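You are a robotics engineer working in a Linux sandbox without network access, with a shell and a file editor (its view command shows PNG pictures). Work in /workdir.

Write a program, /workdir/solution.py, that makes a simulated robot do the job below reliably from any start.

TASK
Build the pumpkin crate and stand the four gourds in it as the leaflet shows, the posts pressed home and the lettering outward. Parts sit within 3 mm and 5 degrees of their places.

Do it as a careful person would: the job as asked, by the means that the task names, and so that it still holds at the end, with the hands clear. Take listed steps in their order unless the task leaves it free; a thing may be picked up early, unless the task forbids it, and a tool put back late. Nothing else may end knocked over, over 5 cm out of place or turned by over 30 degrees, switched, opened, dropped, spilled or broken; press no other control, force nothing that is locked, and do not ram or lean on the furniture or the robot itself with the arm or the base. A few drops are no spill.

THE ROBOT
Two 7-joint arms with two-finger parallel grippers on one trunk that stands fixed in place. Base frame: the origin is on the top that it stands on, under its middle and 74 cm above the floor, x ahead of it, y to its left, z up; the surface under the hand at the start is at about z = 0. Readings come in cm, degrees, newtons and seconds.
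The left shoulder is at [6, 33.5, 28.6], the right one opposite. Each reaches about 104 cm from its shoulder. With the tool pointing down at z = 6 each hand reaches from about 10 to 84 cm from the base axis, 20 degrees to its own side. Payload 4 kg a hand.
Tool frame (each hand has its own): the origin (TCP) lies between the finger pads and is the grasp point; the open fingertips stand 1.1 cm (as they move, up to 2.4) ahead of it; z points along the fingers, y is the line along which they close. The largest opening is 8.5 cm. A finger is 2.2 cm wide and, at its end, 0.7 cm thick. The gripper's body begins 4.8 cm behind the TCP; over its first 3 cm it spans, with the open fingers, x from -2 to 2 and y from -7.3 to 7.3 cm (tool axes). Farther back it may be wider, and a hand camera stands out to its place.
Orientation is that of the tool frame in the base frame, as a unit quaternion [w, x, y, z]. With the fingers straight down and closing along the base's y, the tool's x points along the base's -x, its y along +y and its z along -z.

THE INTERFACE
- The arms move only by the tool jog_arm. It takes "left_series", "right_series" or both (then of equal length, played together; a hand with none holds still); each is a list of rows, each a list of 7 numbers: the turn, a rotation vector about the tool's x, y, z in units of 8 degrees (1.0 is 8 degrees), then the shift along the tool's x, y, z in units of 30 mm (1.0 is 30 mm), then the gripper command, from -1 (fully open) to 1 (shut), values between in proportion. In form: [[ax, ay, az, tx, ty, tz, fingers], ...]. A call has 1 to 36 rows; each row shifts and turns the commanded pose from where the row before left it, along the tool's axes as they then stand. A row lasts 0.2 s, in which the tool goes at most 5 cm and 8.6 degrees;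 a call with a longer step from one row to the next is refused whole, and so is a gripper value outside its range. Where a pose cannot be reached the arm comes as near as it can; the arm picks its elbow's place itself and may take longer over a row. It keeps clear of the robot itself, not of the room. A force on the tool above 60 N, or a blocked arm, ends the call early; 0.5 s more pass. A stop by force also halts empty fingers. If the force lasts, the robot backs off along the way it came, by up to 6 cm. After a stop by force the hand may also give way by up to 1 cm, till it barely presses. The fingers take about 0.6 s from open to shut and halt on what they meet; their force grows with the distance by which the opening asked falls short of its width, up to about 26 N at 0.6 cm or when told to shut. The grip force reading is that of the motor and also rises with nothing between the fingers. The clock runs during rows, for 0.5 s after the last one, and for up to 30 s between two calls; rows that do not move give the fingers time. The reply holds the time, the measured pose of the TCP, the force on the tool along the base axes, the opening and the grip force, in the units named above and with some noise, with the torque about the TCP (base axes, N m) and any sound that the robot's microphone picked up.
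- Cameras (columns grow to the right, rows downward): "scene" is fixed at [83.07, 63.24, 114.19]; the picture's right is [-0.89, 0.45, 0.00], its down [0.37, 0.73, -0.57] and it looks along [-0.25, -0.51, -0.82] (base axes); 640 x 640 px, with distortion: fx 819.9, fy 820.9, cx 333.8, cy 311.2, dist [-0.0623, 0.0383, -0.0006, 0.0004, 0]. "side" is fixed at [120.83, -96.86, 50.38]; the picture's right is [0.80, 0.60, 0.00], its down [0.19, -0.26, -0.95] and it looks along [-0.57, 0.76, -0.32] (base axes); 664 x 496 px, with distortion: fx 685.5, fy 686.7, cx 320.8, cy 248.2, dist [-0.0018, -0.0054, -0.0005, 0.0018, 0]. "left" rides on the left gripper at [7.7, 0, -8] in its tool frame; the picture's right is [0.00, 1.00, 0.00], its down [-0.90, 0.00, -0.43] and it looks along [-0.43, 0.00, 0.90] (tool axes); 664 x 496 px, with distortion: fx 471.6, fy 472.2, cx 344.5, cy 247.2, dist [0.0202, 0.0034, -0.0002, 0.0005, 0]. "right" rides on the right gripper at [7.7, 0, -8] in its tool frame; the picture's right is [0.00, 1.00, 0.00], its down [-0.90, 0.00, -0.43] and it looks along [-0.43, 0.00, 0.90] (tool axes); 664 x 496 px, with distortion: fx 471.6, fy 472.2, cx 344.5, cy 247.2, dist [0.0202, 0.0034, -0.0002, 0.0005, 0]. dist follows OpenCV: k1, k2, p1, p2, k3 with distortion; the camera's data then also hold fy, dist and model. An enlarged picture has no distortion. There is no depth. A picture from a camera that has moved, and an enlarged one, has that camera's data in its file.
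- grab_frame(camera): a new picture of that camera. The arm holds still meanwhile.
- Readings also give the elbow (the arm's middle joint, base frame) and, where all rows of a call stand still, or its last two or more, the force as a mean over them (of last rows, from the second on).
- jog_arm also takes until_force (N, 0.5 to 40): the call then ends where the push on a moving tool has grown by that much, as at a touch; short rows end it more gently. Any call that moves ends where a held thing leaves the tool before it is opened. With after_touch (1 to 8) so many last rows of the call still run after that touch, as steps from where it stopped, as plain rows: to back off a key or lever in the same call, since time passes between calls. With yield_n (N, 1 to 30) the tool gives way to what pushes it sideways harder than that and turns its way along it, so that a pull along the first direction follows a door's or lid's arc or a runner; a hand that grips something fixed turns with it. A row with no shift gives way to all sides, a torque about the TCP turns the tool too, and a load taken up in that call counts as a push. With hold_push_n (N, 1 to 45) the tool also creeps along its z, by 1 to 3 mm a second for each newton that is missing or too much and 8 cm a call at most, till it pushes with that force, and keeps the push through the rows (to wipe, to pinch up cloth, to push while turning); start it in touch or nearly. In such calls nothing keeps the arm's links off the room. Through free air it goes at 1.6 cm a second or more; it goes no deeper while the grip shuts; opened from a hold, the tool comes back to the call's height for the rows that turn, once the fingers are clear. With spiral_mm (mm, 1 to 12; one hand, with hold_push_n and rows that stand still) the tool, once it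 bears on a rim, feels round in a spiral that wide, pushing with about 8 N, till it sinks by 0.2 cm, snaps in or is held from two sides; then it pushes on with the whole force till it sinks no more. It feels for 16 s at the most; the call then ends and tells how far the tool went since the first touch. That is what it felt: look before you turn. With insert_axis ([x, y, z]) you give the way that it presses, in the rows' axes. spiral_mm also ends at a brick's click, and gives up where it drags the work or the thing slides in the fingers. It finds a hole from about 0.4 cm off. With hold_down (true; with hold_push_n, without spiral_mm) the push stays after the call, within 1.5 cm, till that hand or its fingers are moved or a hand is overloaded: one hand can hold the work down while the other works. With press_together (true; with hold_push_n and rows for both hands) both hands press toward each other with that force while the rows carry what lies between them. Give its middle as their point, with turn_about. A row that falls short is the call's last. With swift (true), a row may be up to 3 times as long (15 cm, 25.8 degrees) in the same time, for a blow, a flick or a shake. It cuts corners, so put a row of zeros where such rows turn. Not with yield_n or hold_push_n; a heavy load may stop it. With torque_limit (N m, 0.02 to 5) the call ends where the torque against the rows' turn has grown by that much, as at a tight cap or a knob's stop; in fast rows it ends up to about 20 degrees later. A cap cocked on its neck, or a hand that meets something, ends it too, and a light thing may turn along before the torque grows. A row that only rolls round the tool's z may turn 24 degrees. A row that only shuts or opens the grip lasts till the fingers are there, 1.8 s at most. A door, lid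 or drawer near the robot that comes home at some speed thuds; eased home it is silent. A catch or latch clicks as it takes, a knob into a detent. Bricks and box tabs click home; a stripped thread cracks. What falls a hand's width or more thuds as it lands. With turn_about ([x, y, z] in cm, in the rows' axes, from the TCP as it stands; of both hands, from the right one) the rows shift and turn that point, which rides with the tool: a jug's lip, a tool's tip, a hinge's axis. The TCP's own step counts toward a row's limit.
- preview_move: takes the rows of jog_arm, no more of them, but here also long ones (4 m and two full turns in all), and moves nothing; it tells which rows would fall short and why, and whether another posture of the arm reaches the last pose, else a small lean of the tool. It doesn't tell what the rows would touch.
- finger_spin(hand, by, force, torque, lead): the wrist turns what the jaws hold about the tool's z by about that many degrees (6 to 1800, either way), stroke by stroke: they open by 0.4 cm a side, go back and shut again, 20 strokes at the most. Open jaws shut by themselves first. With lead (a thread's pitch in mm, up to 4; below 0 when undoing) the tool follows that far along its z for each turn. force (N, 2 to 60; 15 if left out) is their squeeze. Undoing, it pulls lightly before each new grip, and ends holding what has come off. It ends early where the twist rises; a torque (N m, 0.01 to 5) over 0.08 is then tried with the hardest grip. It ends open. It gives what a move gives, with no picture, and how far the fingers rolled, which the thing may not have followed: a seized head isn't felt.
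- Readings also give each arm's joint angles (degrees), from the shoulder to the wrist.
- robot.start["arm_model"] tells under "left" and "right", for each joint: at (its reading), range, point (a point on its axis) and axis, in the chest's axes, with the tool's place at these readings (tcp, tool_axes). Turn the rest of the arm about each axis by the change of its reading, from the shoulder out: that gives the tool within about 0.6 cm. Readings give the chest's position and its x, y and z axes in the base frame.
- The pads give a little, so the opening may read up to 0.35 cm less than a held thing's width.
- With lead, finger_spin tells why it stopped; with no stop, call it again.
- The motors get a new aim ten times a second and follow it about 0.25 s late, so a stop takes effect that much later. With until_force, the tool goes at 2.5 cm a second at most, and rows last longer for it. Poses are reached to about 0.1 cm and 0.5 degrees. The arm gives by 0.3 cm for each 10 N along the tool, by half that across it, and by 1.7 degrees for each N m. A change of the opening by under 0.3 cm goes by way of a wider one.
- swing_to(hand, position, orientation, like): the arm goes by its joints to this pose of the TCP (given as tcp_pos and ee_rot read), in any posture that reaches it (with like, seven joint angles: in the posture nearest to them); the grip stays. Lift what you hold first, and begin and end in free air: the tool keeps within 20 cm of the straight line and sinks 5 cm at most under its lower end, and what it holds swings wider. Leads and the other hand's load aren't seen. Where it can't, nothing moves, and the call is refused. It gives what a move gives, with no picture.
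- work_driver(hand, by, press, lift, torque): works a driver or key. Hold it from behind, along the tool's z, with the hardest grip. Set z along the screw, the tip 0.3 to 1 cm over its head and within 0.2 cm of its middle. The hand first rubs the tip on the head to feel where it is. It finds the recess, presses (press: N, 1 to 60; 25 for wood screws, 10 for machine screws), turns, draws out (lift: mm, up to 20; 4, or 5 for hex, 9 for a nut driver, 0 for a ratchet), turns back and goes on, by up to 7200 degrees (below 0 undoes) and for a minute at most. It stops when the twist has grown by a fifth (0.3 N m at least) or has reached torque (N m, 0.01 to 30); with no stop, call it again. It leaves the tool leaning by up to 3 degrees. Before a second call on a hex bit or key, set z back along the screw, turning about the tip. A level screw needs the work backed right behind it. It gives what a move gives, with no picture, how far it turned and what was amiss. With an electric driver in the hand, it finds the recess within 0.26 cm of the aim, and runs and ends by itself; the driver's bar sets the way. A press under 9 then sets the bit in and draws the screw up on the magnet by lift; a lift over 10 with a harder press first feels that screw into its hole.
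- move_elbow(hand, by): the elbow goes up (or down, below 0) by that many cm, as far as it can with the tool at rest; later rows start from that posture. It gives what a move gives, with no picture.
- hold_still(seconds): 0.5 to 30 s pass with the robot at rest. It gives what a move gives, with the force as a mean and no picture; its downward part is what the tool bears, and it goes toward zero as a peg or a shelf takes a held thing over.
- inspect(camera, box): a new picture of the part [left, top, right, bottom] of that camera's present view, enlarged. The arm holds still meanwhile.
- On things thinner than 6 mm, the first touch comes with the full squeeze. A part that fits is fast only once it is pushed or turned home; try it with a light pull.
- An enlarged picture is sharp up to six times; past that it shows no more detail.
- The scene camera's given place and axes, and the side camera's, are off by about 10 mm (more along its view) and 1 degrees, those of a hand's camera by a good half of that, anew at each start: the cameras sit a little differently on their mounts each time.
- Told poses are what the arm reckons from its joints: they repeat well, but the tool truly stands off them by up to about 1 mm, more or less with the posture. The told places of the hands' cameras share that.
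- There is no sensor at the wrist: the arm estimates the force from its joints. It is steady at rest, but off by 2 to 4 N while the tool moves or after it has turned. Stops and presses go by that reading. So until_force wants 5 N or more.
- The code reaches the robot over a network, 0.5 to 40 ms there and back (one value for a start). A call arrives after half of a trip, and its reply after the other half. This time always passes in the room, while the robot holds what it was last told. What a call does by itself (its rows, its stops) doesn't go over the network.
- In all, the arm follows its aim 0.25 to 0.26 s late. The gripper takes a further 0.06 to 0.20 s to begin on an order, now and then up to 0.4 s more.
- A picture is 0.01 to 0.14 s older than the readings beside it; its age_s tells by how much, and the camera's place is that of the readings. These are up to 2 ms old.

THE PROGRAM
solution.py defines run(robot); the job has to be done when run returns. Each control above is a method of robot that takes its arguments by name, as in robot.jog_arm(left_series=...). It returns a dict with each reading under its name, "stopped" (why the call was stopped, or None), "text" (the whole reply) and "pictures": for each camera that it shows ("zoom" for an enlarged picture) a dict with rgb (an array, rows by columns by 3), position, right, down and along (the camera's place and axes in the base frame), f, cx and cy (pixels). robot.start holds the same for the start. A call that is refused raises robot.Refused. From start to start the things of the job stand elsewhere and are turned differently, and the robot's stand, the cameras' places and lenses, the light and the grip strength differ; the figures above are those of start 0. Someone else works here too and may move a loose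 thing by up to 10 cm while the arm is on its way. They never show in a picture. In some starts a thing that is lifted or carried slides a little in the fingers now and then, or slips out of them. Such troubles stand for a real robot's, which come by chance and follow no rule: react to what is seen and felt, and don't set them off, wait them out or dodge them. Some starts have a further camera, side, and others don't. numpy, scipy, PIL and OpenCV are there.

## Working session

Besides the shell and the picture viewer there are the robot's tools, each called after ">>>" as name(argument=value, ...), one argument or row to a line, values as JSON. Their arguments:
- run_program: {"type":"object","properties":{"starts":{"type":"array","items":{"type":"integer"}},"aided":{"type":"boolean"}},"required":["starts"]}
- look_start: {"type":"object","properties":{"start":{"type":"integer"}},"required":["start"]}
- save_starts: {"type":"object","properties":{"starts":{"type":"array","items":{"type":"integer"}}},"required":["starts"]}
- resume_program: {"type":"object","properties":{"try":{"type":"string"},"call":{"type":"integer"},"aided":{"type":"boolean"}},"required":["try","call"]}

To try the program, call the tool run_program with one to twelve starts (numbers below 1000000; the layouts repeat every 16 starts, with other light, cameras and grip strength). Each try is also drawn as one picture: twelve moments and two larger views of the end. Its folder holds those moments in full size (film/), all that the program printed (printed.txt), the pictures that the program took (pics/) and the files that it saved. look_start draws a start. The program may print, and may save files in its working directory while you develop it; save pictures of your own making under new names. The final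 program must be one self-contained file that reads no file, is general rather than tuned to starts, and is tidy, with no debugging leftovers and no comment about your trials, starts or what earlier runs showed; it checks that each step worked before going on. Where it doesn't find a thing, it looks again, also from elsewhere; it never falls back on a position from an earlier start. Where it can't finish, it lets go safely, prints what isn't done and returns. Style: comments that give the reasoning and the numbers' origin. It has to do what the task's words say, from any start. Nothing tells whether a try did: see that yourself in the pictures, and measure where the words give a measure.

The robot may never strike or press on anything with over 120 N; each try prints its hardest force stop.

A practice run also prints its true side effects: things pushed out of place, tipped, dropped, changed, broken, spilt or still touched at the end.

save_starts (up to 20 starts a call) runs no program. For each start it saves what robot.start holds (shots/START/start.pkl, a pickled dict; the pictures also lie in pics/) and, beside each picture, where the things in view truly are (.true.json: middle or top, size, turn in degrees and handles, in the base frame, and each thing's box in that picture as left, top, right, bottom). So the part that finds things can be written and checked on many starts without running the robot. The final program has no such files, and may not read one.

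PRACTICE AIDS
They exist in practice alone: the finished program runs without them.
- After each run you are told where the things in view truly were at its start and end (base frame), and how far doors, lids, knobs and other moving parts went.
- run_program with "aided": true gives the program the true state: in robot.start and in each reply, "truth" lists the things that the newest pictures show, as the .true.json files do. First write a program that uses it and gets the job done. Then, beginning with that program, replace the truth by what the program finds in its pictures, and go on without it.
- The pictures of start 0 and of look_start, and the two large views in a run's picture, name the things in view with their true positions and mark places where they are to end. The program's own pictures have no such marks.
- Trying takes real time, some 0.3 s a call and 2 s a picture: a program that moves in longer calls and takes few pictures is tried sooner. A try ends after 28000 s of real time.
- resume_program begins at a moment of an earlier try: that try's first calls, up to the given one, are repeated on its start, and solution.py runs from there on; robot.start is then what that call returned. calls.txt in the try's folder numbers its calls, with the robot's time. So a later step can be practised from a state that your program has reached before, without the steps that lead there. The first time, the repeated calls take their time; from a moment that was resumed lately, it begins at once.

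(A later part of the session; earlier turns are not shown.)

View /workdir/v/scene0.png

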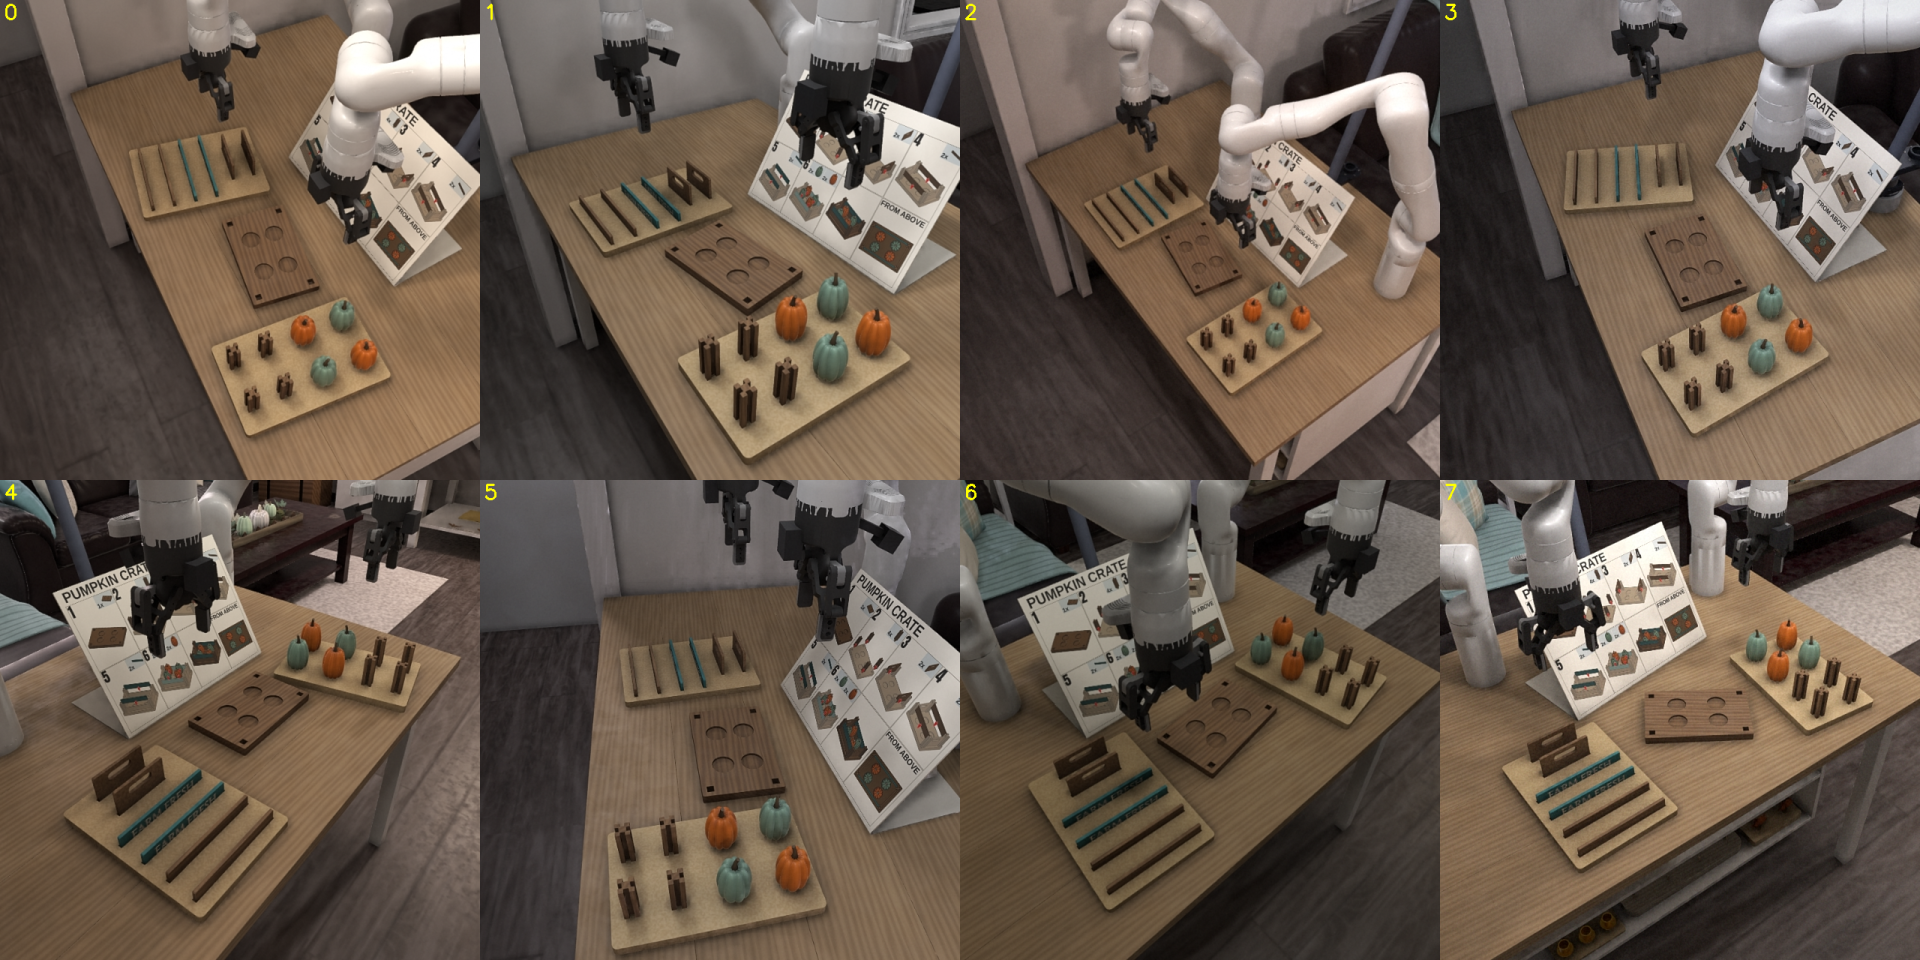

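View /workdir/v/scene1.png

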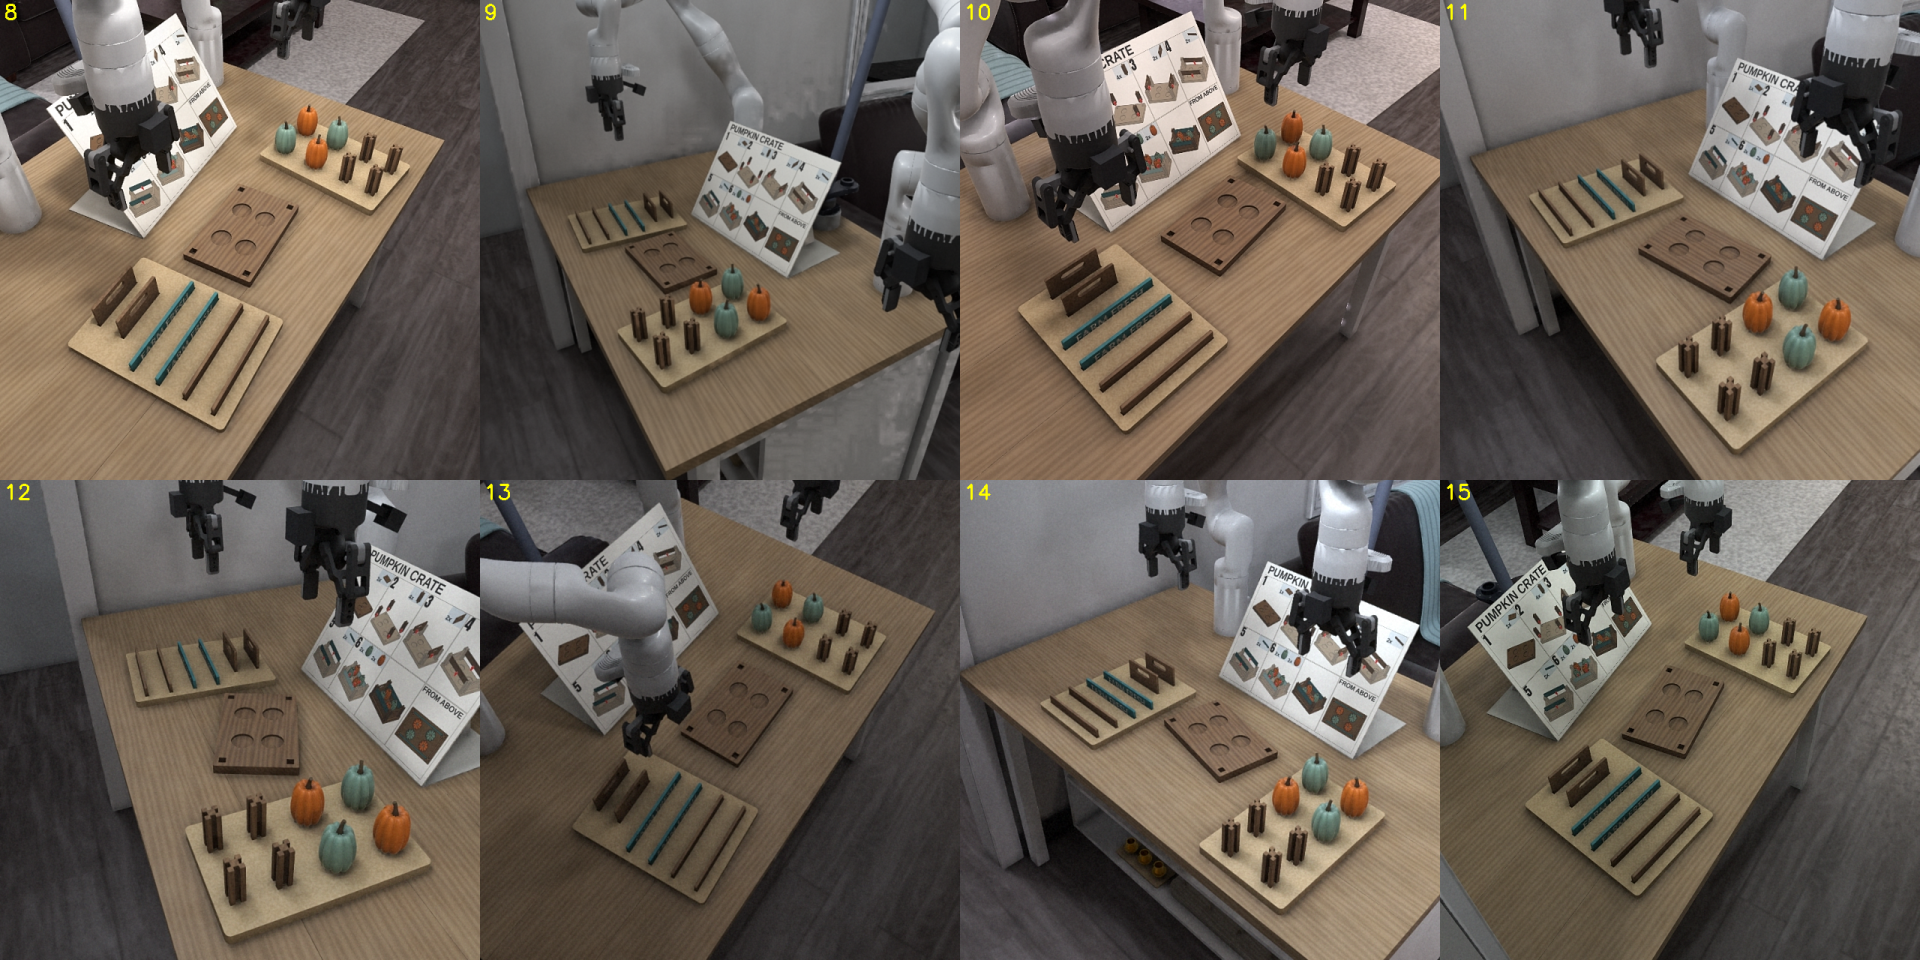

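```bash
cd /workdir; grep -E -e '--|floor|board|leaflet' v/all.txt | cut -c1-90; cat > solution.py <<'EOF'
import numpy as np, cv2
def run(robot):
    def z(cam, box, name):
        r = robot.inspect(camera=cam, box=box)
        p = r['pictures']['zoom']
        print(name, {k:(v if k!='rgb' else v.shape) for k,v in p.items()})
        cv2.imwrite(name+'.png', p['rgb'][:,:,::-1])
        return r
    r=z('scene',[275,150,490,375],'leaf')
    print(r['text'])
    z('scene',[290,165,397,272],'l1')
    z('scene',[375,190,482,297],'l2')
    z('scene',[275,225,382,332],'l3')
    z('scene',[350,260,457,367],'l4')
    z('scene',[185,385,292,492],'posts')
    z('scene',[190,240,297,347],'pan')
EOF
```

```text
-- 0 [43.59, 14.79, 30.82] [50.0, -21.25, 29.12] [-0.02, -0.0, 28.59] [ 83.07  63.24 114.1
    crate floor [47.4, -0.5, 0.9] [22.6, 14.6, 1.8] 83.0 0
    slotted slat board [52.0, -29.1, 0.8] [21.5, 30.0, 1.5] 80.0 0
-- 1 [42.46, 17.69, 28.64] [54.22, -21.86, 24.05] [-0.0, 0.01, 28.58] [85.51 60.34 60.58] 
    crate floor [46.2, -0.5, 0.9] [22.6, 14.6, 1.8] 102.0 0
    slotted slat board [51.1, -26.6, 0.8] [21.5, 30.0, 1.5] 91.0 0
-- 2 [44.95, 10.04, 27.0] [45.92, -29.13, 28.7] [-0.01, 0.02, 28.58] [106.27  84.38 136.89
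    crate floor [43.0, -5.2, 0.9] [22.6, 14.6, 1.8] 81.0 0
    slotted slat board [45.6, -31.2, 0.8] [21.5, 30.0, 1.5] 90.0 0
-- 3 [42.34, 17.83, 30.54] [47.75, -25.98, 29.07] [-0.0, 0.01, 28.57] [ 83.09  78.74 101.1
    crate floor [47.9, 0.3, 0.9] [22.6, 14.6, 1.8] 88.0 0
    slotted slat board [51.8, -30.4, 0.8] [21.5, 30.0, 1.5] 72.0 0
-- 4 [51.49, 32.31, 25.43] [42.93, -16.47, 28.4] [0.01, -0.01, 28.59] [ 88.75 -58.85  61.1
    crate floor [39.2, 4.6, 0.9] [22.6, 14.6, 1.8] 90.0 0
    crate post board [48.3, 30.0, 0.9] [19.0, 30.0, 1.8] 102.0 0
-- 5 [36.2, 10.08, 34.83] [42.09, -18.63, 33.16] [-0.01, 0.01, 28.56] [57.1  65.62 66.18] 
    crate floor [44.8, -0.6, 0.9] [22.6, 14.6, 1.8] 91.0 0
    crate leaflet [18.7, -0.4, 13.3] [42.0, 19.3, 26.5] 97.0 0
-- 6 [49.33, 22.79, 24.03] [50.75, -19.42, 24.94] [0.01, 0.01, 28.6] [ 90.69 -47.35  75.52
    crate floor [42.7, -1.3, 0.9] [22.6, 14.6, 1.8] 99.0 0
    crate post board [45.5, 25.1, 0.9] [19.0, 30.0, 1.8] 98.0 0
-- 7 [42.04, 18.66, 26.14] [46.14, -28.72, 28.82] [0.01, 0.01, 28.59] [125.1  -61.03  92.8
    crate floor [47.3, -1.7, 0.9] [22.6, 14.6, 1.8] 57.0 0
    crate post board [51.7, 24.3, 0.9] [19.0, 30.0, 1.8] 84.0 0
-- 8 [44.15, 12.88, 30.21] [44.92, -30.68, 27.8] [-0.0, 0.0, 28.56] [ 84.   -63.4   73.44]
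    crate floor [47.9, -10.1, 0.9] [22.6, 14.6, 1.8] 96.0 0
    slotted slat board [51.8, -35.9, 0.8] [21.5, 30.0, 1.5] 96.0 0
-- 9 [41.64, 64.11, 27.01] [51.48, -26.6, 28.6] [-0.0, 0.01, 28.57] [85.1  92.2  65.35] [1
    crate floor [47.9, -2.9, 0.9] [22.6, 14.6, 1.8] 94.0 0
    slotted slat board [50.4, -28.2, 0.8] [21.5, 30.0, 1.5] 87.0 0
-- 10 [45.57, 6.71, 26.62] [47.42, -34.89, 26.93] [-0.0, -0.01, 28.57] [ 90.22 -58.12  72.
    crate floor [42.7, -5.5, 0.9] [22.6, 14.6, 1.8] 96.0 0
    slotted slat board [46.7, -35.6, 0.8] [21.5, 30.0, 1.5] 89.0 0
-- 11 [42.57, 33.82, 32.38] [44.01, -13.52, 34.11] [0.01, 0.01, 28.58] [89.81 66.4  63.64]
    crate floor [45.2, 10.1, 0.9] [22.6, 14.6, 1.8] 106.0 0
    crate post board [52.0, 35.0, 0.9] [19.0, 30.0, 1.8] 92.0 0
-- 12 [44.09, 12.99, 32.35] [49.74, -21.98, 28.09] [-0.0, -0.01, 28.57] [74.19 67.18 58.53
    crate floor [46.5, -3.9, 0.9] [22.6, 14.6, 1.8] 66.0 0
    slotted slat board [50.3, -30.6, 0.8] [21.5, 30.0, 1.5] 86.0 0
-- 13 [46.98, 27.3, 34.75] [49.84, -21.68, 28.08] [-0.01, -0.01, 28.6] [ 88.49 -57.9  114.
    crate floor [48.2, 2.7, 0.9] [22.6, 14.6, 1.8] 90.0 0
    slotted slat board [50.5, -26.2, 0.8] [21.5, 30.0, 1.5] 94.0 0
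-- 14 [47.18, 26.83, 33.13] [43.18, -15.85, 32.18] [0.01, -0.0, 28.57] [119.93  73.77  82.
    crate floor [44.4, 0.6, 0.9] [22.6, 14.6, 1.8] 78.0 0
    crate post board [54.2, 29.4, 0.9] [19.0, 30.0, 1.8] 90.0 0
-- 15 [43.42, 15.28, 27.67] [42.48, -17.6, 33.9] [0.01, 0.01, 28.58] [ 97.39 -79.5  101.49
    crate floor [46.7, -3.2, 0.9] [22.6, 14.6, 1.8] 98.0 0
    crate post board [53.3, 23.8, 0.9] [19.0, 30.0, 1.8] 85.0 0
```

>>> run_program(
  starts=[9],
)

```text
start 9: the program ran to its end; ended at 1 s after 7 calls; force stops 0; side effects: none; picture: runs/002_start9/film.png
truly, at the start (base frame, cm): crate floor middle [47.9, -2.9, 0.9], turned 94.0 degrees; plain slat middle [62.8, -28.9, 2.0], turned 87.0 degrees; lettered slat middle [52.9, -28.3, 2.0], turned 87.0 degrees; crate end panel middle [42.9, -27.8, 3.5], turned 87.0 degrees; plain slat middle [57.8, -28.6, 2.0], turned 87.0 degrees; lettered slat middle [47.9, -28.1, 2.0], turned 87.0 degrees; crate end panel middle [37.9, -27.5, 3.5], turned 87.0 degrees; resin gourd middle [50.6, 19.9, 6.0], turned 97.0 degrees; resin gourd middle [49.6, 28.9, 6.0], turned 167.0 degrees; resin gourd middle [42.2, 19.0, 6.0], turned -123.0 degrees; resin gourd middle [41.1, 27.9, 6.0], turned -53.0 degrees; grooved corner post middle [65.0, 21.6, 4.6], turned 97.0 degrees; grooved corner post middle [63.9, 30.6, 4.6], turned 97.0 degrees; grooved corner post middle [58.5, 20.9, 4.6], turned 97.0 degrees; grooved corner post middle [57.5, 29.8, 4.6], turned 97.0 degrees; slotted slat board middle [50.4, -28.2, 0.8], turned 87.0 degrees
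truly, at the end (base frame, cm): crate floor middle [47.9, -2.9, 0.9], turned 94.0 degrees; plain slat middle [62.8, -28.9, 2.0], turned 87.0 degrees; lettered slat middle [52.9, -28.3, 2.0], turned 87.0 degrees; crate end panel middle [42.9, -27.8, 3.5], turned 87.0 degrees; plain slat middle [57.8, -28.6, 2.0], turned 87.0 degrees; lettered slat middle [47.9, -28.1, 2.0], turned 87.0 degrees; crate end panel middle [37.9, -27.5, 3.5], turned 87.0 degrees; resin gourd middle [50.6, 19.9, 6.0], turned 97.0 degrees; resin gourd middle [49.6, 28.9, 6.0], turned 167.0 degrees; resin gourd middle [42.2, 19.0, 6.0], turned -123.0 degrees; resin gourd middle [41.1, 27.9, 6.0], turned -53.0 degrees; grooved corner post middle [65.0, 21.6, 4.6], turned 97.0 degrees; grooved corner post middle [63.9, 30.6, 4.6], turned 97.0 degrees; grooved corner post middle [58.5, 20.9, 4.6], turned 97.0 degrees; grooved corner post middle [57.5, 29.8, 4.6], turned 97.0 degrees; slotted slat board middle [50.4, -28.2, 0.8], turned 87.0 degrees
leaf {'position': array([85.1 , 92.2 , 65.35]), 'right': array([-0.8628,  0.5055,  0.    ]), 'down': array([ 0.2483,  0.4237, -0.8711]), 'along': array([-0.4404, -0.7516, -0.4911]), 'f': 1772.4, 'cx': 180.9, 'cy': 458.8, 'age_s': 0.031, 'rgb': (640, 640, 3)}
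2.83 times; it has an f, cx and cy of its own
l1 {'position': array([85.1 , 92.2 , 65.35]), 'right': array([-0.8628,  0.5055,  0.    ]), 'down': array([ 0.2483,  0.4237, -0.8711]), 'along': array([-0.4404, -0.7516, -0.4911]), 'f': 3731.9, 'cx': 262.1, 'cy': 873.3, 'age_s': 0.024, 'rgb': (640, 640, 3)}
l2 {'position': array([85.1 , 92.2 , 65.35]), 'right': array([-0.8628,  0.5055,  0.    ]), 'down': array([ 0.2483,  0.4237, -0.8711]), 'along': array([-0.4404, -0.7516, -0.4911]), 'f': 3720.0, 'cx': -245.1, 'cy': 723.3, 'age_s': 0.048, 'rgb': (640, 640, 3)}
l3 {'position': array([85.1 , 92.2 , 65.35]), 'right': array([-0.8628,  0.5055,  0.    ]), 'down': array([ 0.2483,  0.4237, -0.8711]), 'along': array([-0.4404, -0.7516, -0.4911]), 'f': 3737.9, 'cx': 351.7, 'cy': 515.3, 'age_s': 0.052, 'rgb': (640, 640, 3)}
l4 {'position': array([85.1 , 92.2 , 65.35]), 'right': array([-0.8628,  0.5055,  0.    ]), 'down': array([ 0.2483,  0.4237, -0.8711]), 'along': array([-0.4404, -0.7516, -0.4911]), 'f': 3734.9, 'cx': -97.0, 'cy': 306.1, 'age_s': 0.032, 'rgb': (640, 640, 3)}
posts {'position': array([85.1 , 92.2 , 65.35]), 'right': array([-0.8628,  0.5055,  0.    ]), 'down': array([ 0.2483,  0.4237, -0.8711]), 'along': array([-0.4404, -0.7516, -0.4911]), 'f': 3696.4, 'cx': 886.6, 'cy': -435.7, 'age_s': 0.026, 'rgb': (640, 640, 3)}
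pan {'position': array([85.1 , 92.2 , 65.35]), 'right': array([-0.8628,  0.5055,  0.    ]), 'down': array([ 0.2483,  0.4237, -0.8711]), 'along': array([-0.4404, -0.7516, -0.4911]), 'f': 3725.9, 'cx': 859.2, 'cy': 425.4, 'age_s': 0.052, 'rgb': (640, 640, 3)}
```

```bash
cd /workdir; ls -R runs/002_start9 | head -60; cat runs/002_start9/calls.txt; cd runs/002_start9; python3 -c "
import cv2,numpy as np,glob
f=lambda n: cv2.imread(glob.glob('**/'+n+'.png',recursive=True)[0])
cv2.imwrite('/workdir/v/leaf4.png',np.vstack([np.hstack([f('l1'),f('l2')]),np.hstack([f('l3'),f('l4')])]))
cv2.imwrite('/workdir/v/leaf.png',np.hstack([f('leaf'),f('posts'),f('pan')]))
"
```

```text
runs/002_start9:
calls.txt
film
film.png
l1.png
l2.png
l3.png
l4.png
leaf.png
pan.png
pics
posts.png
printed.txt
solution.py

runs/002_start9/film:
00_0s.png
01_0s.png
02_0s.png
03_0s.png
04_0s.png
05_0s.png
06_1s.png
07_1s.png
08_1s.png
09_1s.png
10_1s.png
11_1s.png

runs/002_start9/pics:
000_left.json
000_left.png
000_right.json
000_right.png
000_scene.json
000_scene.png
000_side.json
000_side.png
001_zoom.json
001_zoom.png
002_zoom.json
002_zoom.png
003_zoom.json
003_zoom.png
004_zoom.json
004_zoom.png
005_zoom.json
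005_zoom.png
006_zoom.json
006_zoom.png
007_zoom.json
007_zoom.png
1 0.1 s inspect
2 0.2 s inspect
3 0.3 s inspect
4 0.3 s inspect
5 0.4 s inspect
6 0.5 s inspect
7 0.5 s inspect
```

View /workdir/v/leaf4.png

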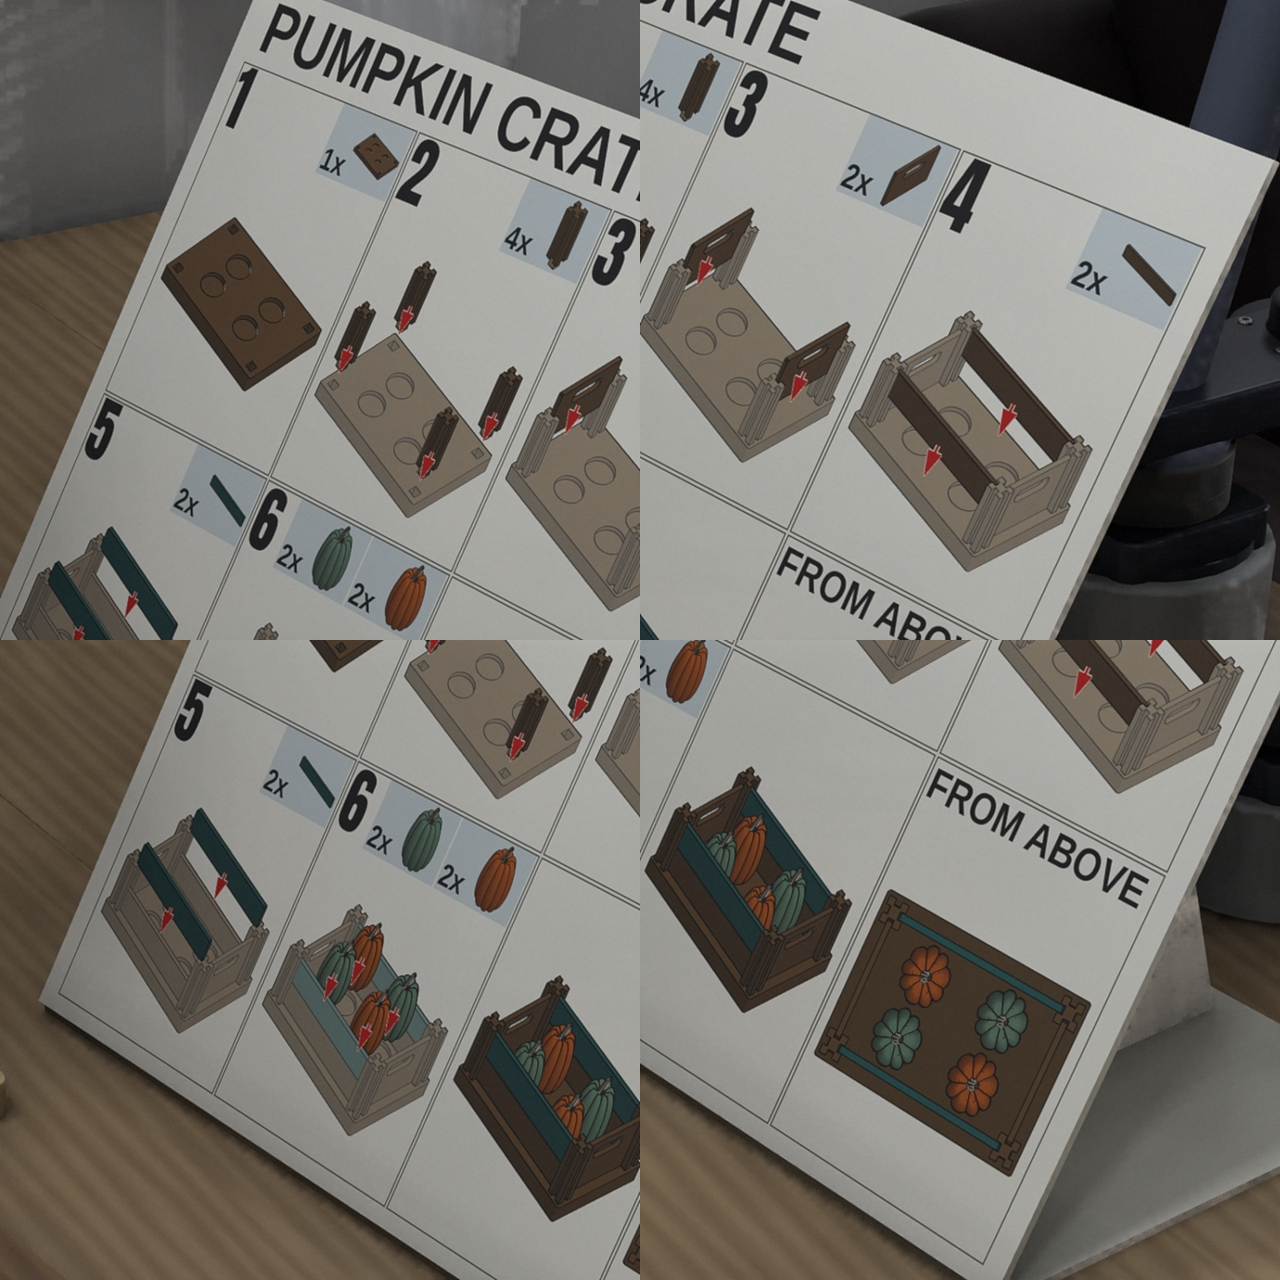

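View /workdir/v/leaf.png

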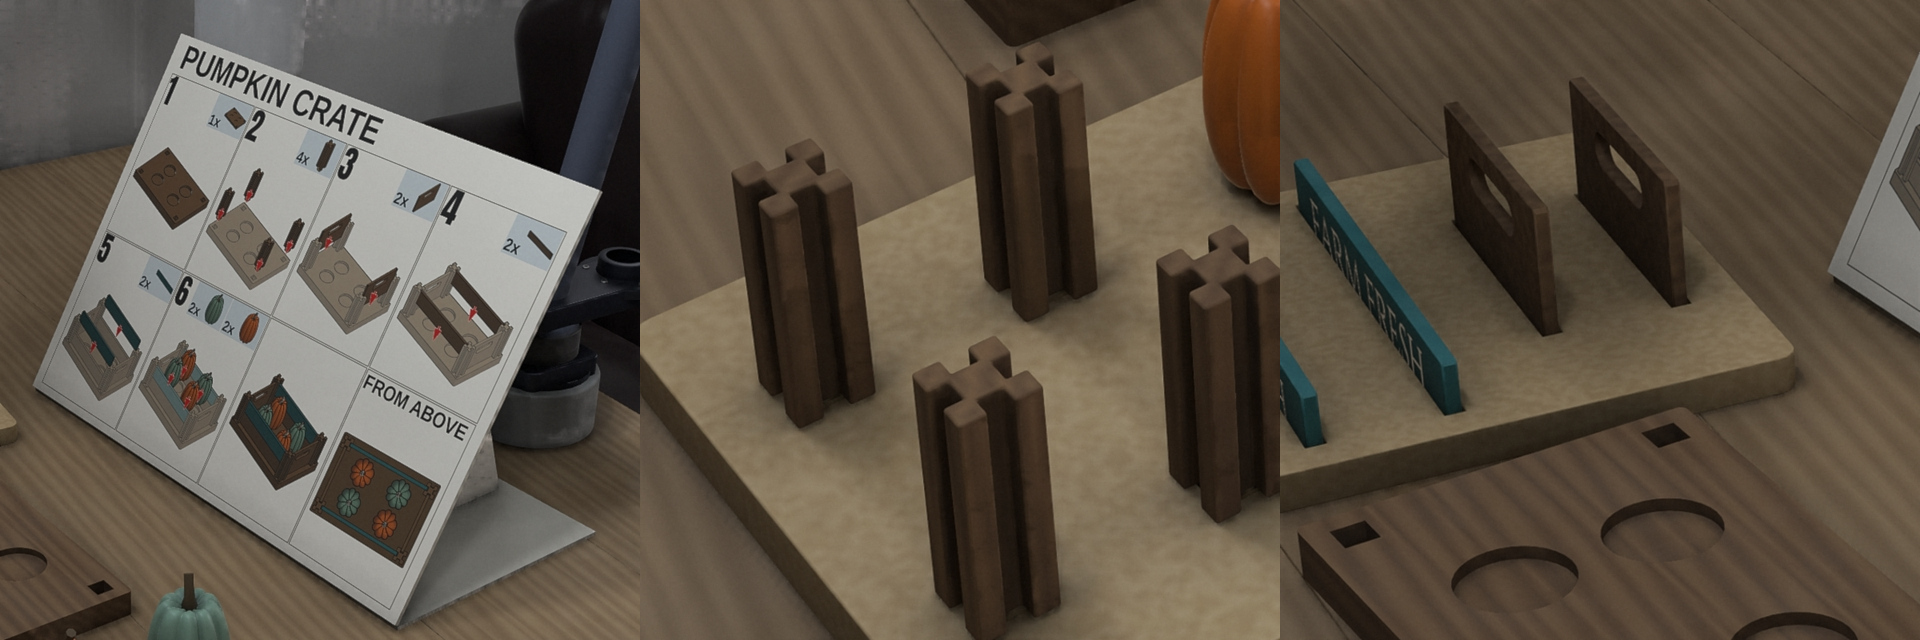

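```bash
cd /workdir
python3 - <<'EOF'
import pickle, numpy as np, cv2, json
ims=[]
for s in range(16):
    d=pickle.load(open(f'shots/{s}/start.pkl','rb'))
    row=[]
    for cam in ['scene','side']:
        p=d['pictures'][cam]
        R=np.array([p['right'],p['down'],p['along']]); 
        # crop round the leaflet's lower corner
        P=np.array([22,14,8.])
        c=R@(P-p['position']); u=p['f']*c[0]/c[2]+p['cx']; v=p['f']*c[1]/c[2]+p['cy']; h=p['f']*15/c[2]
        M=np.array([[120/h,0,120-u*120/h],[0,120/h,120-v*120/h]])
        row.append(cv2.warpAffine(p['rgb'][:,:,::-1],M,(240,240),flags=cv2.INTER_CUBIC))
    ims.append(np.hstack(row))
cv2.imwrite('v/t.png',np.vstack([np.hstack(ims[i*4:i*4+4]) for i in range(4)]))
EOF
cat > lib0.py <<'EOF'
import numpy as np, cv2, pickle, time
from scipy.spatial.transform import Rotation as Rot
def qmat(q): return Rot.from_quat([q[1],q[2],q[3],q[0]]).as_matrix()
def matq(R):
    q=Rot.from_matrix(R).as_quat(); return [float(q[3]),float(q[0]),float(q[1]),float(q[2])]
def down(yaw, pitch=0):
    "tool x points along base heading yaw"
    a=np.radians(yaw); x=np.array([np.cos(a),np.sin(a),0]); z=np.array([0,0,-1.])
    return np.column_stack([x,np.cross(z,x),z])@Rot.from_euler('y',pitch,degrees=True).as_matrix()
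class Bot:
    def __init__(s,robot):
        s.r=robot; s.last=dict(robot.start); s.g={'left':-1.,'right':-1.}; s.log=[]
    def upd(s,r):
        s.last.update({k:v for k,v in r.items()}); return r
    def pose(s,h): return np.array(s.last[h+'_tcp_pos'],float), qmat(s.last[h+'_ee_rot'])
    def rows(s,h,p1,R1,g,step=4.0,turn=8.0,p0=None,R0=None):
        if p0 is None: p0,R0=s.pose(h)
        rv=Rot.from_matrix(R0.T@R1).as_rotvec()
        n=int(max(1,np.ceil(np.linalg.norm(p1-p0)/step),np.ceil(np.degrees(np.linalg.norm(rv))/turn)))
        out=[];R=R0
        for i in range(n):
            out.append([*map(float,np.degrees(rv)/n/8),*map(float,R.T@(p1-p0)/n/3),g]); R=R@Rot.from_rotvec(rv/n).as_matrix()
        return out
    def move(s,h,p,R=None,g=None,step=4.0,hold=0,**kw):
        if R is None: R=s.pose(h)[1]
        if g is not None: s.g[h]=g
        p=np.array(p,float)
        rows=s.rows(h,p,R,s.g[h],step)+[[0,0,0,0,0,0,s.g[h]]]*hold
        for i in range(0,len(rows),36):
            r=s.upd(s.r.jog_arm(**{h+'_series':rows[i:i+36]},**kw))
        p1,R1=s.pose(h)
        print('move',h,np.round(p,2),'err',np.round(p1-p,2),np.round(np.degrees(Rot.from_matrix(R1@R.T).as_rotvec()),2),'F',r[h+'_contact_force'],'w',r[h+'_grip_width'],r['stopped'],'j',r[h+'_joint angles'],'t',r['time_s'],list(r.get('pictures',{})))
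        return r
    def grip(s,h,g):
        s.g[h]=g
        r=s.upd(s.r.jog_arm(**{h+'_series':[[0,0,0,0,0,0,g]]}))
        print('grip',h,g,r[h+'_grip_width'],r[h+'_gripper_force'],r[h+'_contact_force'],r[h+'_tcp_pos'],r['time_s']); return r
    def pic(s,cam,name,box=None):
        r=s.r.grab_frame(camera=cam) if box is None else s.r.inspect(camera=cam,box=[int(b) for b in box])
        p=r['pictures'][cam if box is None else 'zoom']
        s.log.append((name,cam,p,{k:v for k,v in s.last.items() if k not in('pictures','arm_model')},r.get('truth')))
        pickle.dump(s.log[-1],open(name+'.pkl','wb'))
        return p
    def zoom_at(s,cam,P,half,name):
        p=s.r.start['pictures'][cam]
        if cam in('left','right'):
            t,R=s.pose(cam); pos=t+R@[7.7,0,-8]; Rc=np.array([[0,1,0],[-.902,0,-.4317],[-.4317,0,.902]])@R.T
        else: pos=p['position']; Rc=np.array([p['right'],p['down'],p['along']])
        c=Rc@(np.array(P)-pos); u=p['f']*c[0]/c[2]+p['cx']; v=p['f']*c[1]/c[2]+p['cy']; h=p['f']*half/c[2]
        H,W=p['rgb'].shape[:2]
        return s.pic(cam,name,[max(0,u-h),max(0,v-h*H/W),min(W,u+h),min(H,v+h*H/W)])
EOF
cat > e1.py <<'EOF'
def run(robot):
    b=Bot(robot)
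    print(robot.start.get('truth'))
    r=b.move('right',[45,-35,30],down(180)); print(r['text'])
    F=np.array([47.4,-0.5,0])
    L='left'
    for i,(yaw,z) in enumerate([(173,22),(173,14),(128,14),(83,14),(38,14),(-7,14),(-52,14),(-97,14)]):
        b.move(L,F+[0,0,z],down(yaw))
        b.move(L,F+[0,0,z],down(yaw))
        b.pic(L,f'floor{i}')
    print(b.last['text'])
EOF
cat lib0.py e1.py > solution.py
```

```text
(no output)
```

View /workdir/v/t.png

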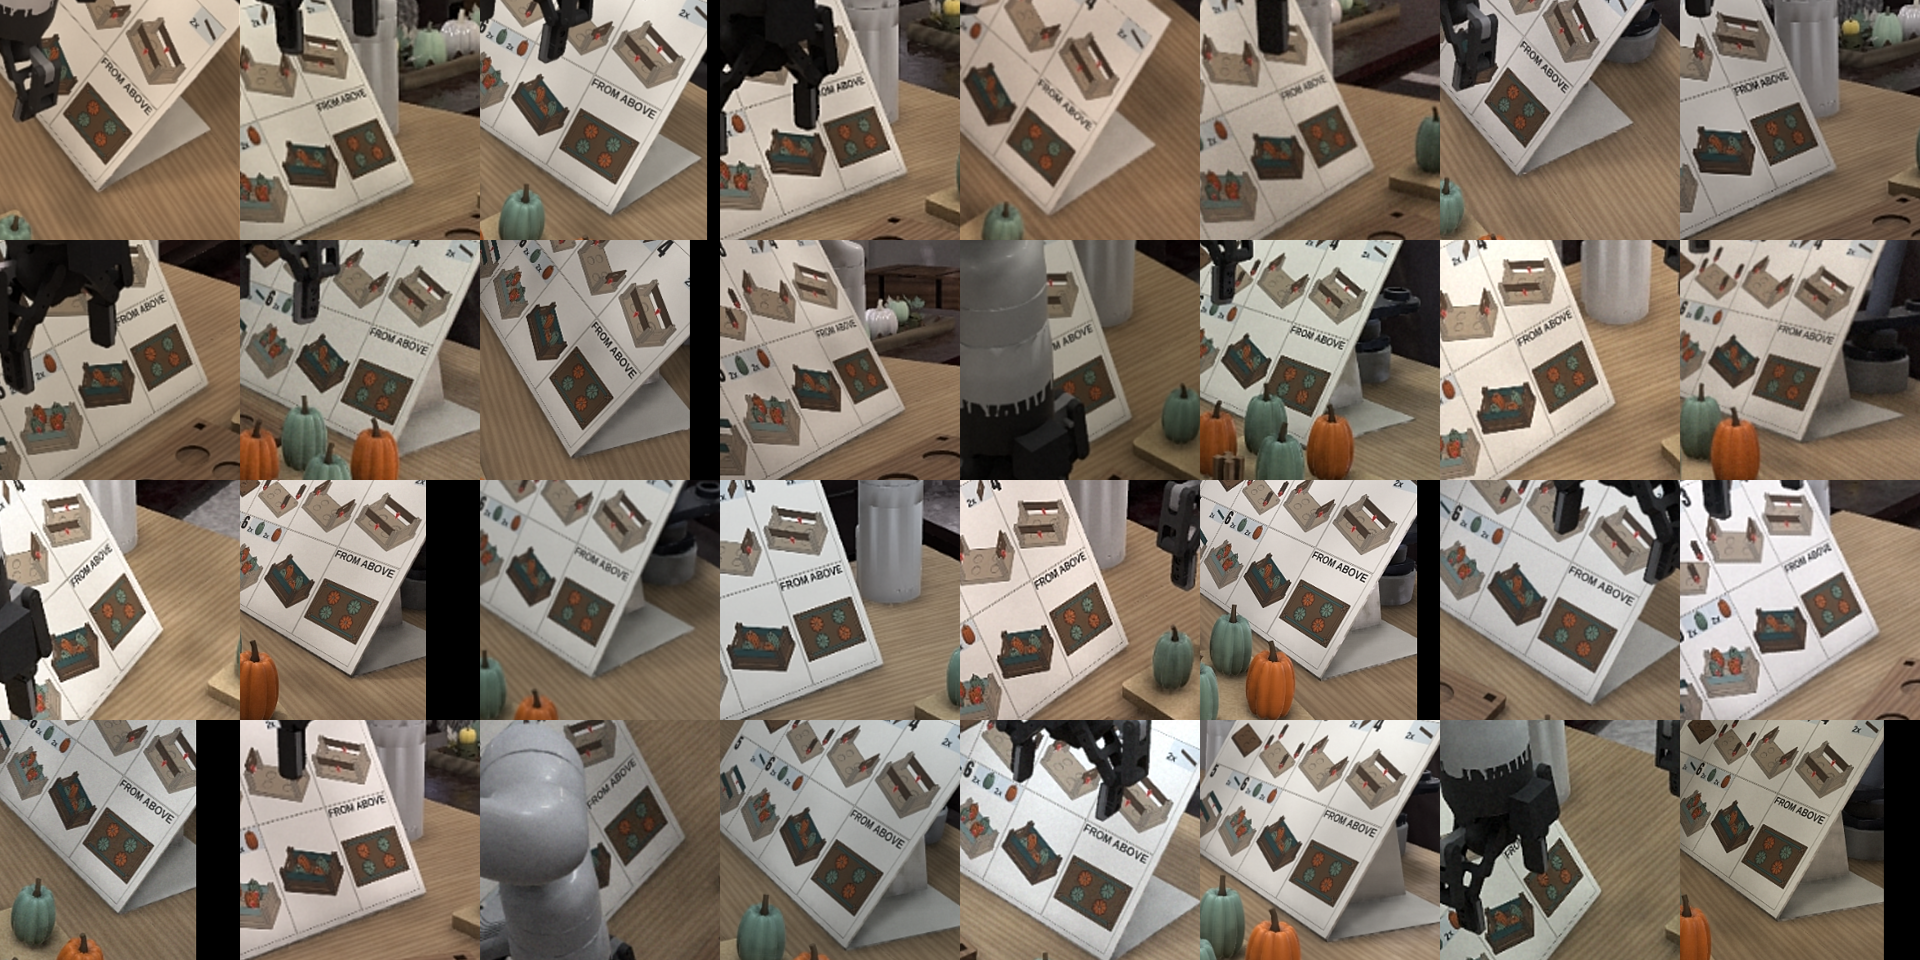

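>>> run_program(
  starts=[0],
  aided=true,
)

```text
start 0: the program ran to its end; ended at 23 s after 25 calls; force stops 0; side effects: none; picture: runs/003_start0/film.png
truly, at the start (base frame, cm): crate floor middle [47.4, -0.5, 0.9], turned 83.0 degrees; plain slat middle [64.3, -31.2, 2.0], turned 80.0 degrees; lettered slat middle [54.5, -29.5, 2.0], turned 80.0 degrees; crate end panel middle [44.6, -27.8, 3.5], turned 80.0 degrees; plain slat middle [59.4, -30.4, 2.0], turned 80.0 degrees; lettered slat middle [49.6, -28.7, 2.0], turned 80.0 degrees; crate end panel middle [39.7, -27.0, 3.5], turned 80.0 degrees; resin gourd middle [50.7, 20.4, 6.0], turned 87.0 degrees; resin gourd middle [51.2, 29.4, 6.0], turned 157.0 degrees; resin gourd middle [42.2, 20.9, 6.0], turned -133.0 degrees; resin gourd middle [42.7, 29.9, 6.0], turned -63.0 degrees; grooved corner post middle [65.2, 19.6, 4.6], turned 87.0 degrees; grooved corner post middle [65.7, 28.6, 4.6], turned 87.0 degrees; grooved corner post middle [58.7, 19.9, 4.6], turned 87.0 degrees; grooved corner post middle [59.2, 28.9, 4.6], turned 87.0 degrees; slotted slat board middle [52.0, -29.1, 0.8], turned 80.0 degrees
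truly, at the end (base frame, cm): crate floor middle [47.4, -0.5, 0.9], turned 83.0 degrees; plain slat middle [64.3, -31.2, 2.0], turned 80.0 degrees; lettered slat middle [54.5, -29.5, 2.0], turned 80.0 degrees; crate end panel middle [44.6, -27.8, 3.5], turned 80.0 degrees; plain slat middle [59.4, -30.4, 2.0], turned 80.0 degrees; lettered slat middle [49.6, -28.7, 2.0], turned 80.0 degrees; crate end panel middle [39.7, -27.0, 3.5], turned 80.0 degrees; resin gourd middle [50.7, 20.4, 6.0], turned 87.0 degrees; resin gourd middle [51.2, 29.4, 6.0], turned 157.0 degrees; resin gourd middle [42.2, 20.9, 6.0], turned -133.0 degrees; resin gourd middle [42.7, 29.9, 6.0], turned -63.0 degrees; grooved corner post middle [65.2, 19.6, 4.6], turned 87.0 degrees; grooved corner post middle [65.7, 28.6, 4.6], turned 87.0 degrees; grooved corner post middle [58.7, 19.9, 4.6], turned 87.0 degrees; grooved corner post middle [59.2, 28.9, 4.6], turned 87.0 degrees; crate leaflet middle [19.0, -3.7, 13.3], turned 94.0 degrees
3.9, 169.8] t 9.8 []
move left [47.4 -0.5 14. ] err [-0.01 -0.04  0.01] [-1.000e-02 -1.600e-01  1.162e+01] F [3.4, 0.3, -0.7] w 8.51 None j [7.9, 84.5, -110.2, 81.0, 87.6, 110.8, 175.1] t 12.0 []
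move left [47.4 -0.5 14. ] err [-0.08 -0.04 -0.04] [ 0.    0.   11.13] F [4.3, 0.9, -0.7] w 8.51 None j [9.9, 88.7, -117.0, 81.3, 93.0, 116.9, 175.1] t 12.7 []
move left [47.4 -0.5 14. ] err [-0.08 -0.04  0.01] [ 4.000e-02 -1.100e-01  5.613e+01] F [3.5, 0.7, -1.3] w 8.51 None j [9.9, 88.6, -117.0, 81.2, 92.9, 116.9, 175.1] t 13.5 []
move left [47.4 -0.5 14. ] err [-0.08 -0.05  0.01] [ 4.000e-02 -1.100e-01  5.613e+01] F [3.0, 0.7, -1.7] w 8.51 None j [9.9, 88.6, -117.0, 81.2, 92.9, 116.9, 175.1] t 14.2 []
move left [47.4 -0.5 14. ] err [-0.08 -0.04  0.  ] [-1.0000e-02 -1.3000e-01  1.0113e+02] F [2.3, 0.7, -1.4] w 8.51 None j [9.9, 88.6, -117.0, 81.2, 92.9, 116.9, 175.1] t 14.9 []
move left [47.4 -0.5 14. ] err [-0.08 -0.04  0.01] [-1.0000e-02 -1.3000e-01  1.0113e+02] F [2.6, 0.2, -1.6] w 8.51 None j [9.9, 88.6, -117.0, 81.2, 92.9, 116.9, 175.1] t 15.6 []
move left [47.4 -0.5 14. ] err [-0.08 -0.04  0.01] [-7.0000e-02 -1.4000e-01  1.4613e+02] F [2.6, 0.1, -2.1] w 8.51 None j [9.9, 88.6, -117.0, 81.2, 92.9, 116.9, 175.1] t 16.4 []
move left [47.4 -0.5 14. ] err [-0.08 -0.04  0.01] [-7.0000e-02 -1.4000e-01  1.4613e+02] F [2.6, 0.5, -2.4] w 8.51 None j [9.9, 88.6, -117.0, 81.2, 92.9, 116.9, 175.1] t 17.1 []
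move left [47.4 -0.5 14. ] err [-0.07 -0.01 -0.02] [-0.14  0.33  0.03] F [-2.2, -0.6, 0.9] w 8.51 None j [4.9, 65.9, -81.9, 81.0, 64.6, 86.2, 13.7] t 22.1 []
move left [47.4 -0.5 14. ] err [-0.09 -0.02 -0.03] [ 0.06 -0.41 -0.13] F [-0.1, -2.8, 1.7] w 8.51 None j [5.1, 65.6, -81.6, 81.4, 64.9, 86.0, 13.3] t 22.8 []
time_s: 22.8
left_tcp_pos: [47.31, -0.52, 13.97]
left_ee_rot: [0.003, -0.662, 0.75, -0.002]
left_contact_force: [-0.1, -2.8, 1.7]
left_moment: [0.19, 0.16, -0.09]
left_grip_width: 8.51
left_gripper_force: 0.0
left_joint angles: [5.1, 65.6, -81.6, 81.4, 64.9, 86.0, 13.3]
left_elbow: [44.0, 30.69, 46.51]
right_tcp_pos: [44.96, -35.04, 30.01]
right_ee_rot: [0.0, -0.001, 1.0, 0.0]
right_contact_force: [-0.2, -0.7, -0.9]
right_moment: [0.11, 0.03, 0.07]
right_grip_width: 8.51
right_gripper_force: 0.1
right_joint angles: [-45.9, 21.4, -59.5, 92.7, 18.8, 76.8, 163.8]
right_elbow: [15.7, -44.2, 67.99]
left joints allow a turn about the tool's z of: [160.0, -280.0]
chest position: [-0.02, -0.0, 28.59]
chest axes: [[1.0, 0.0, 0.0], [0.0, 1.0, 0.0], [0.0, 0.0, 1.0]]
```

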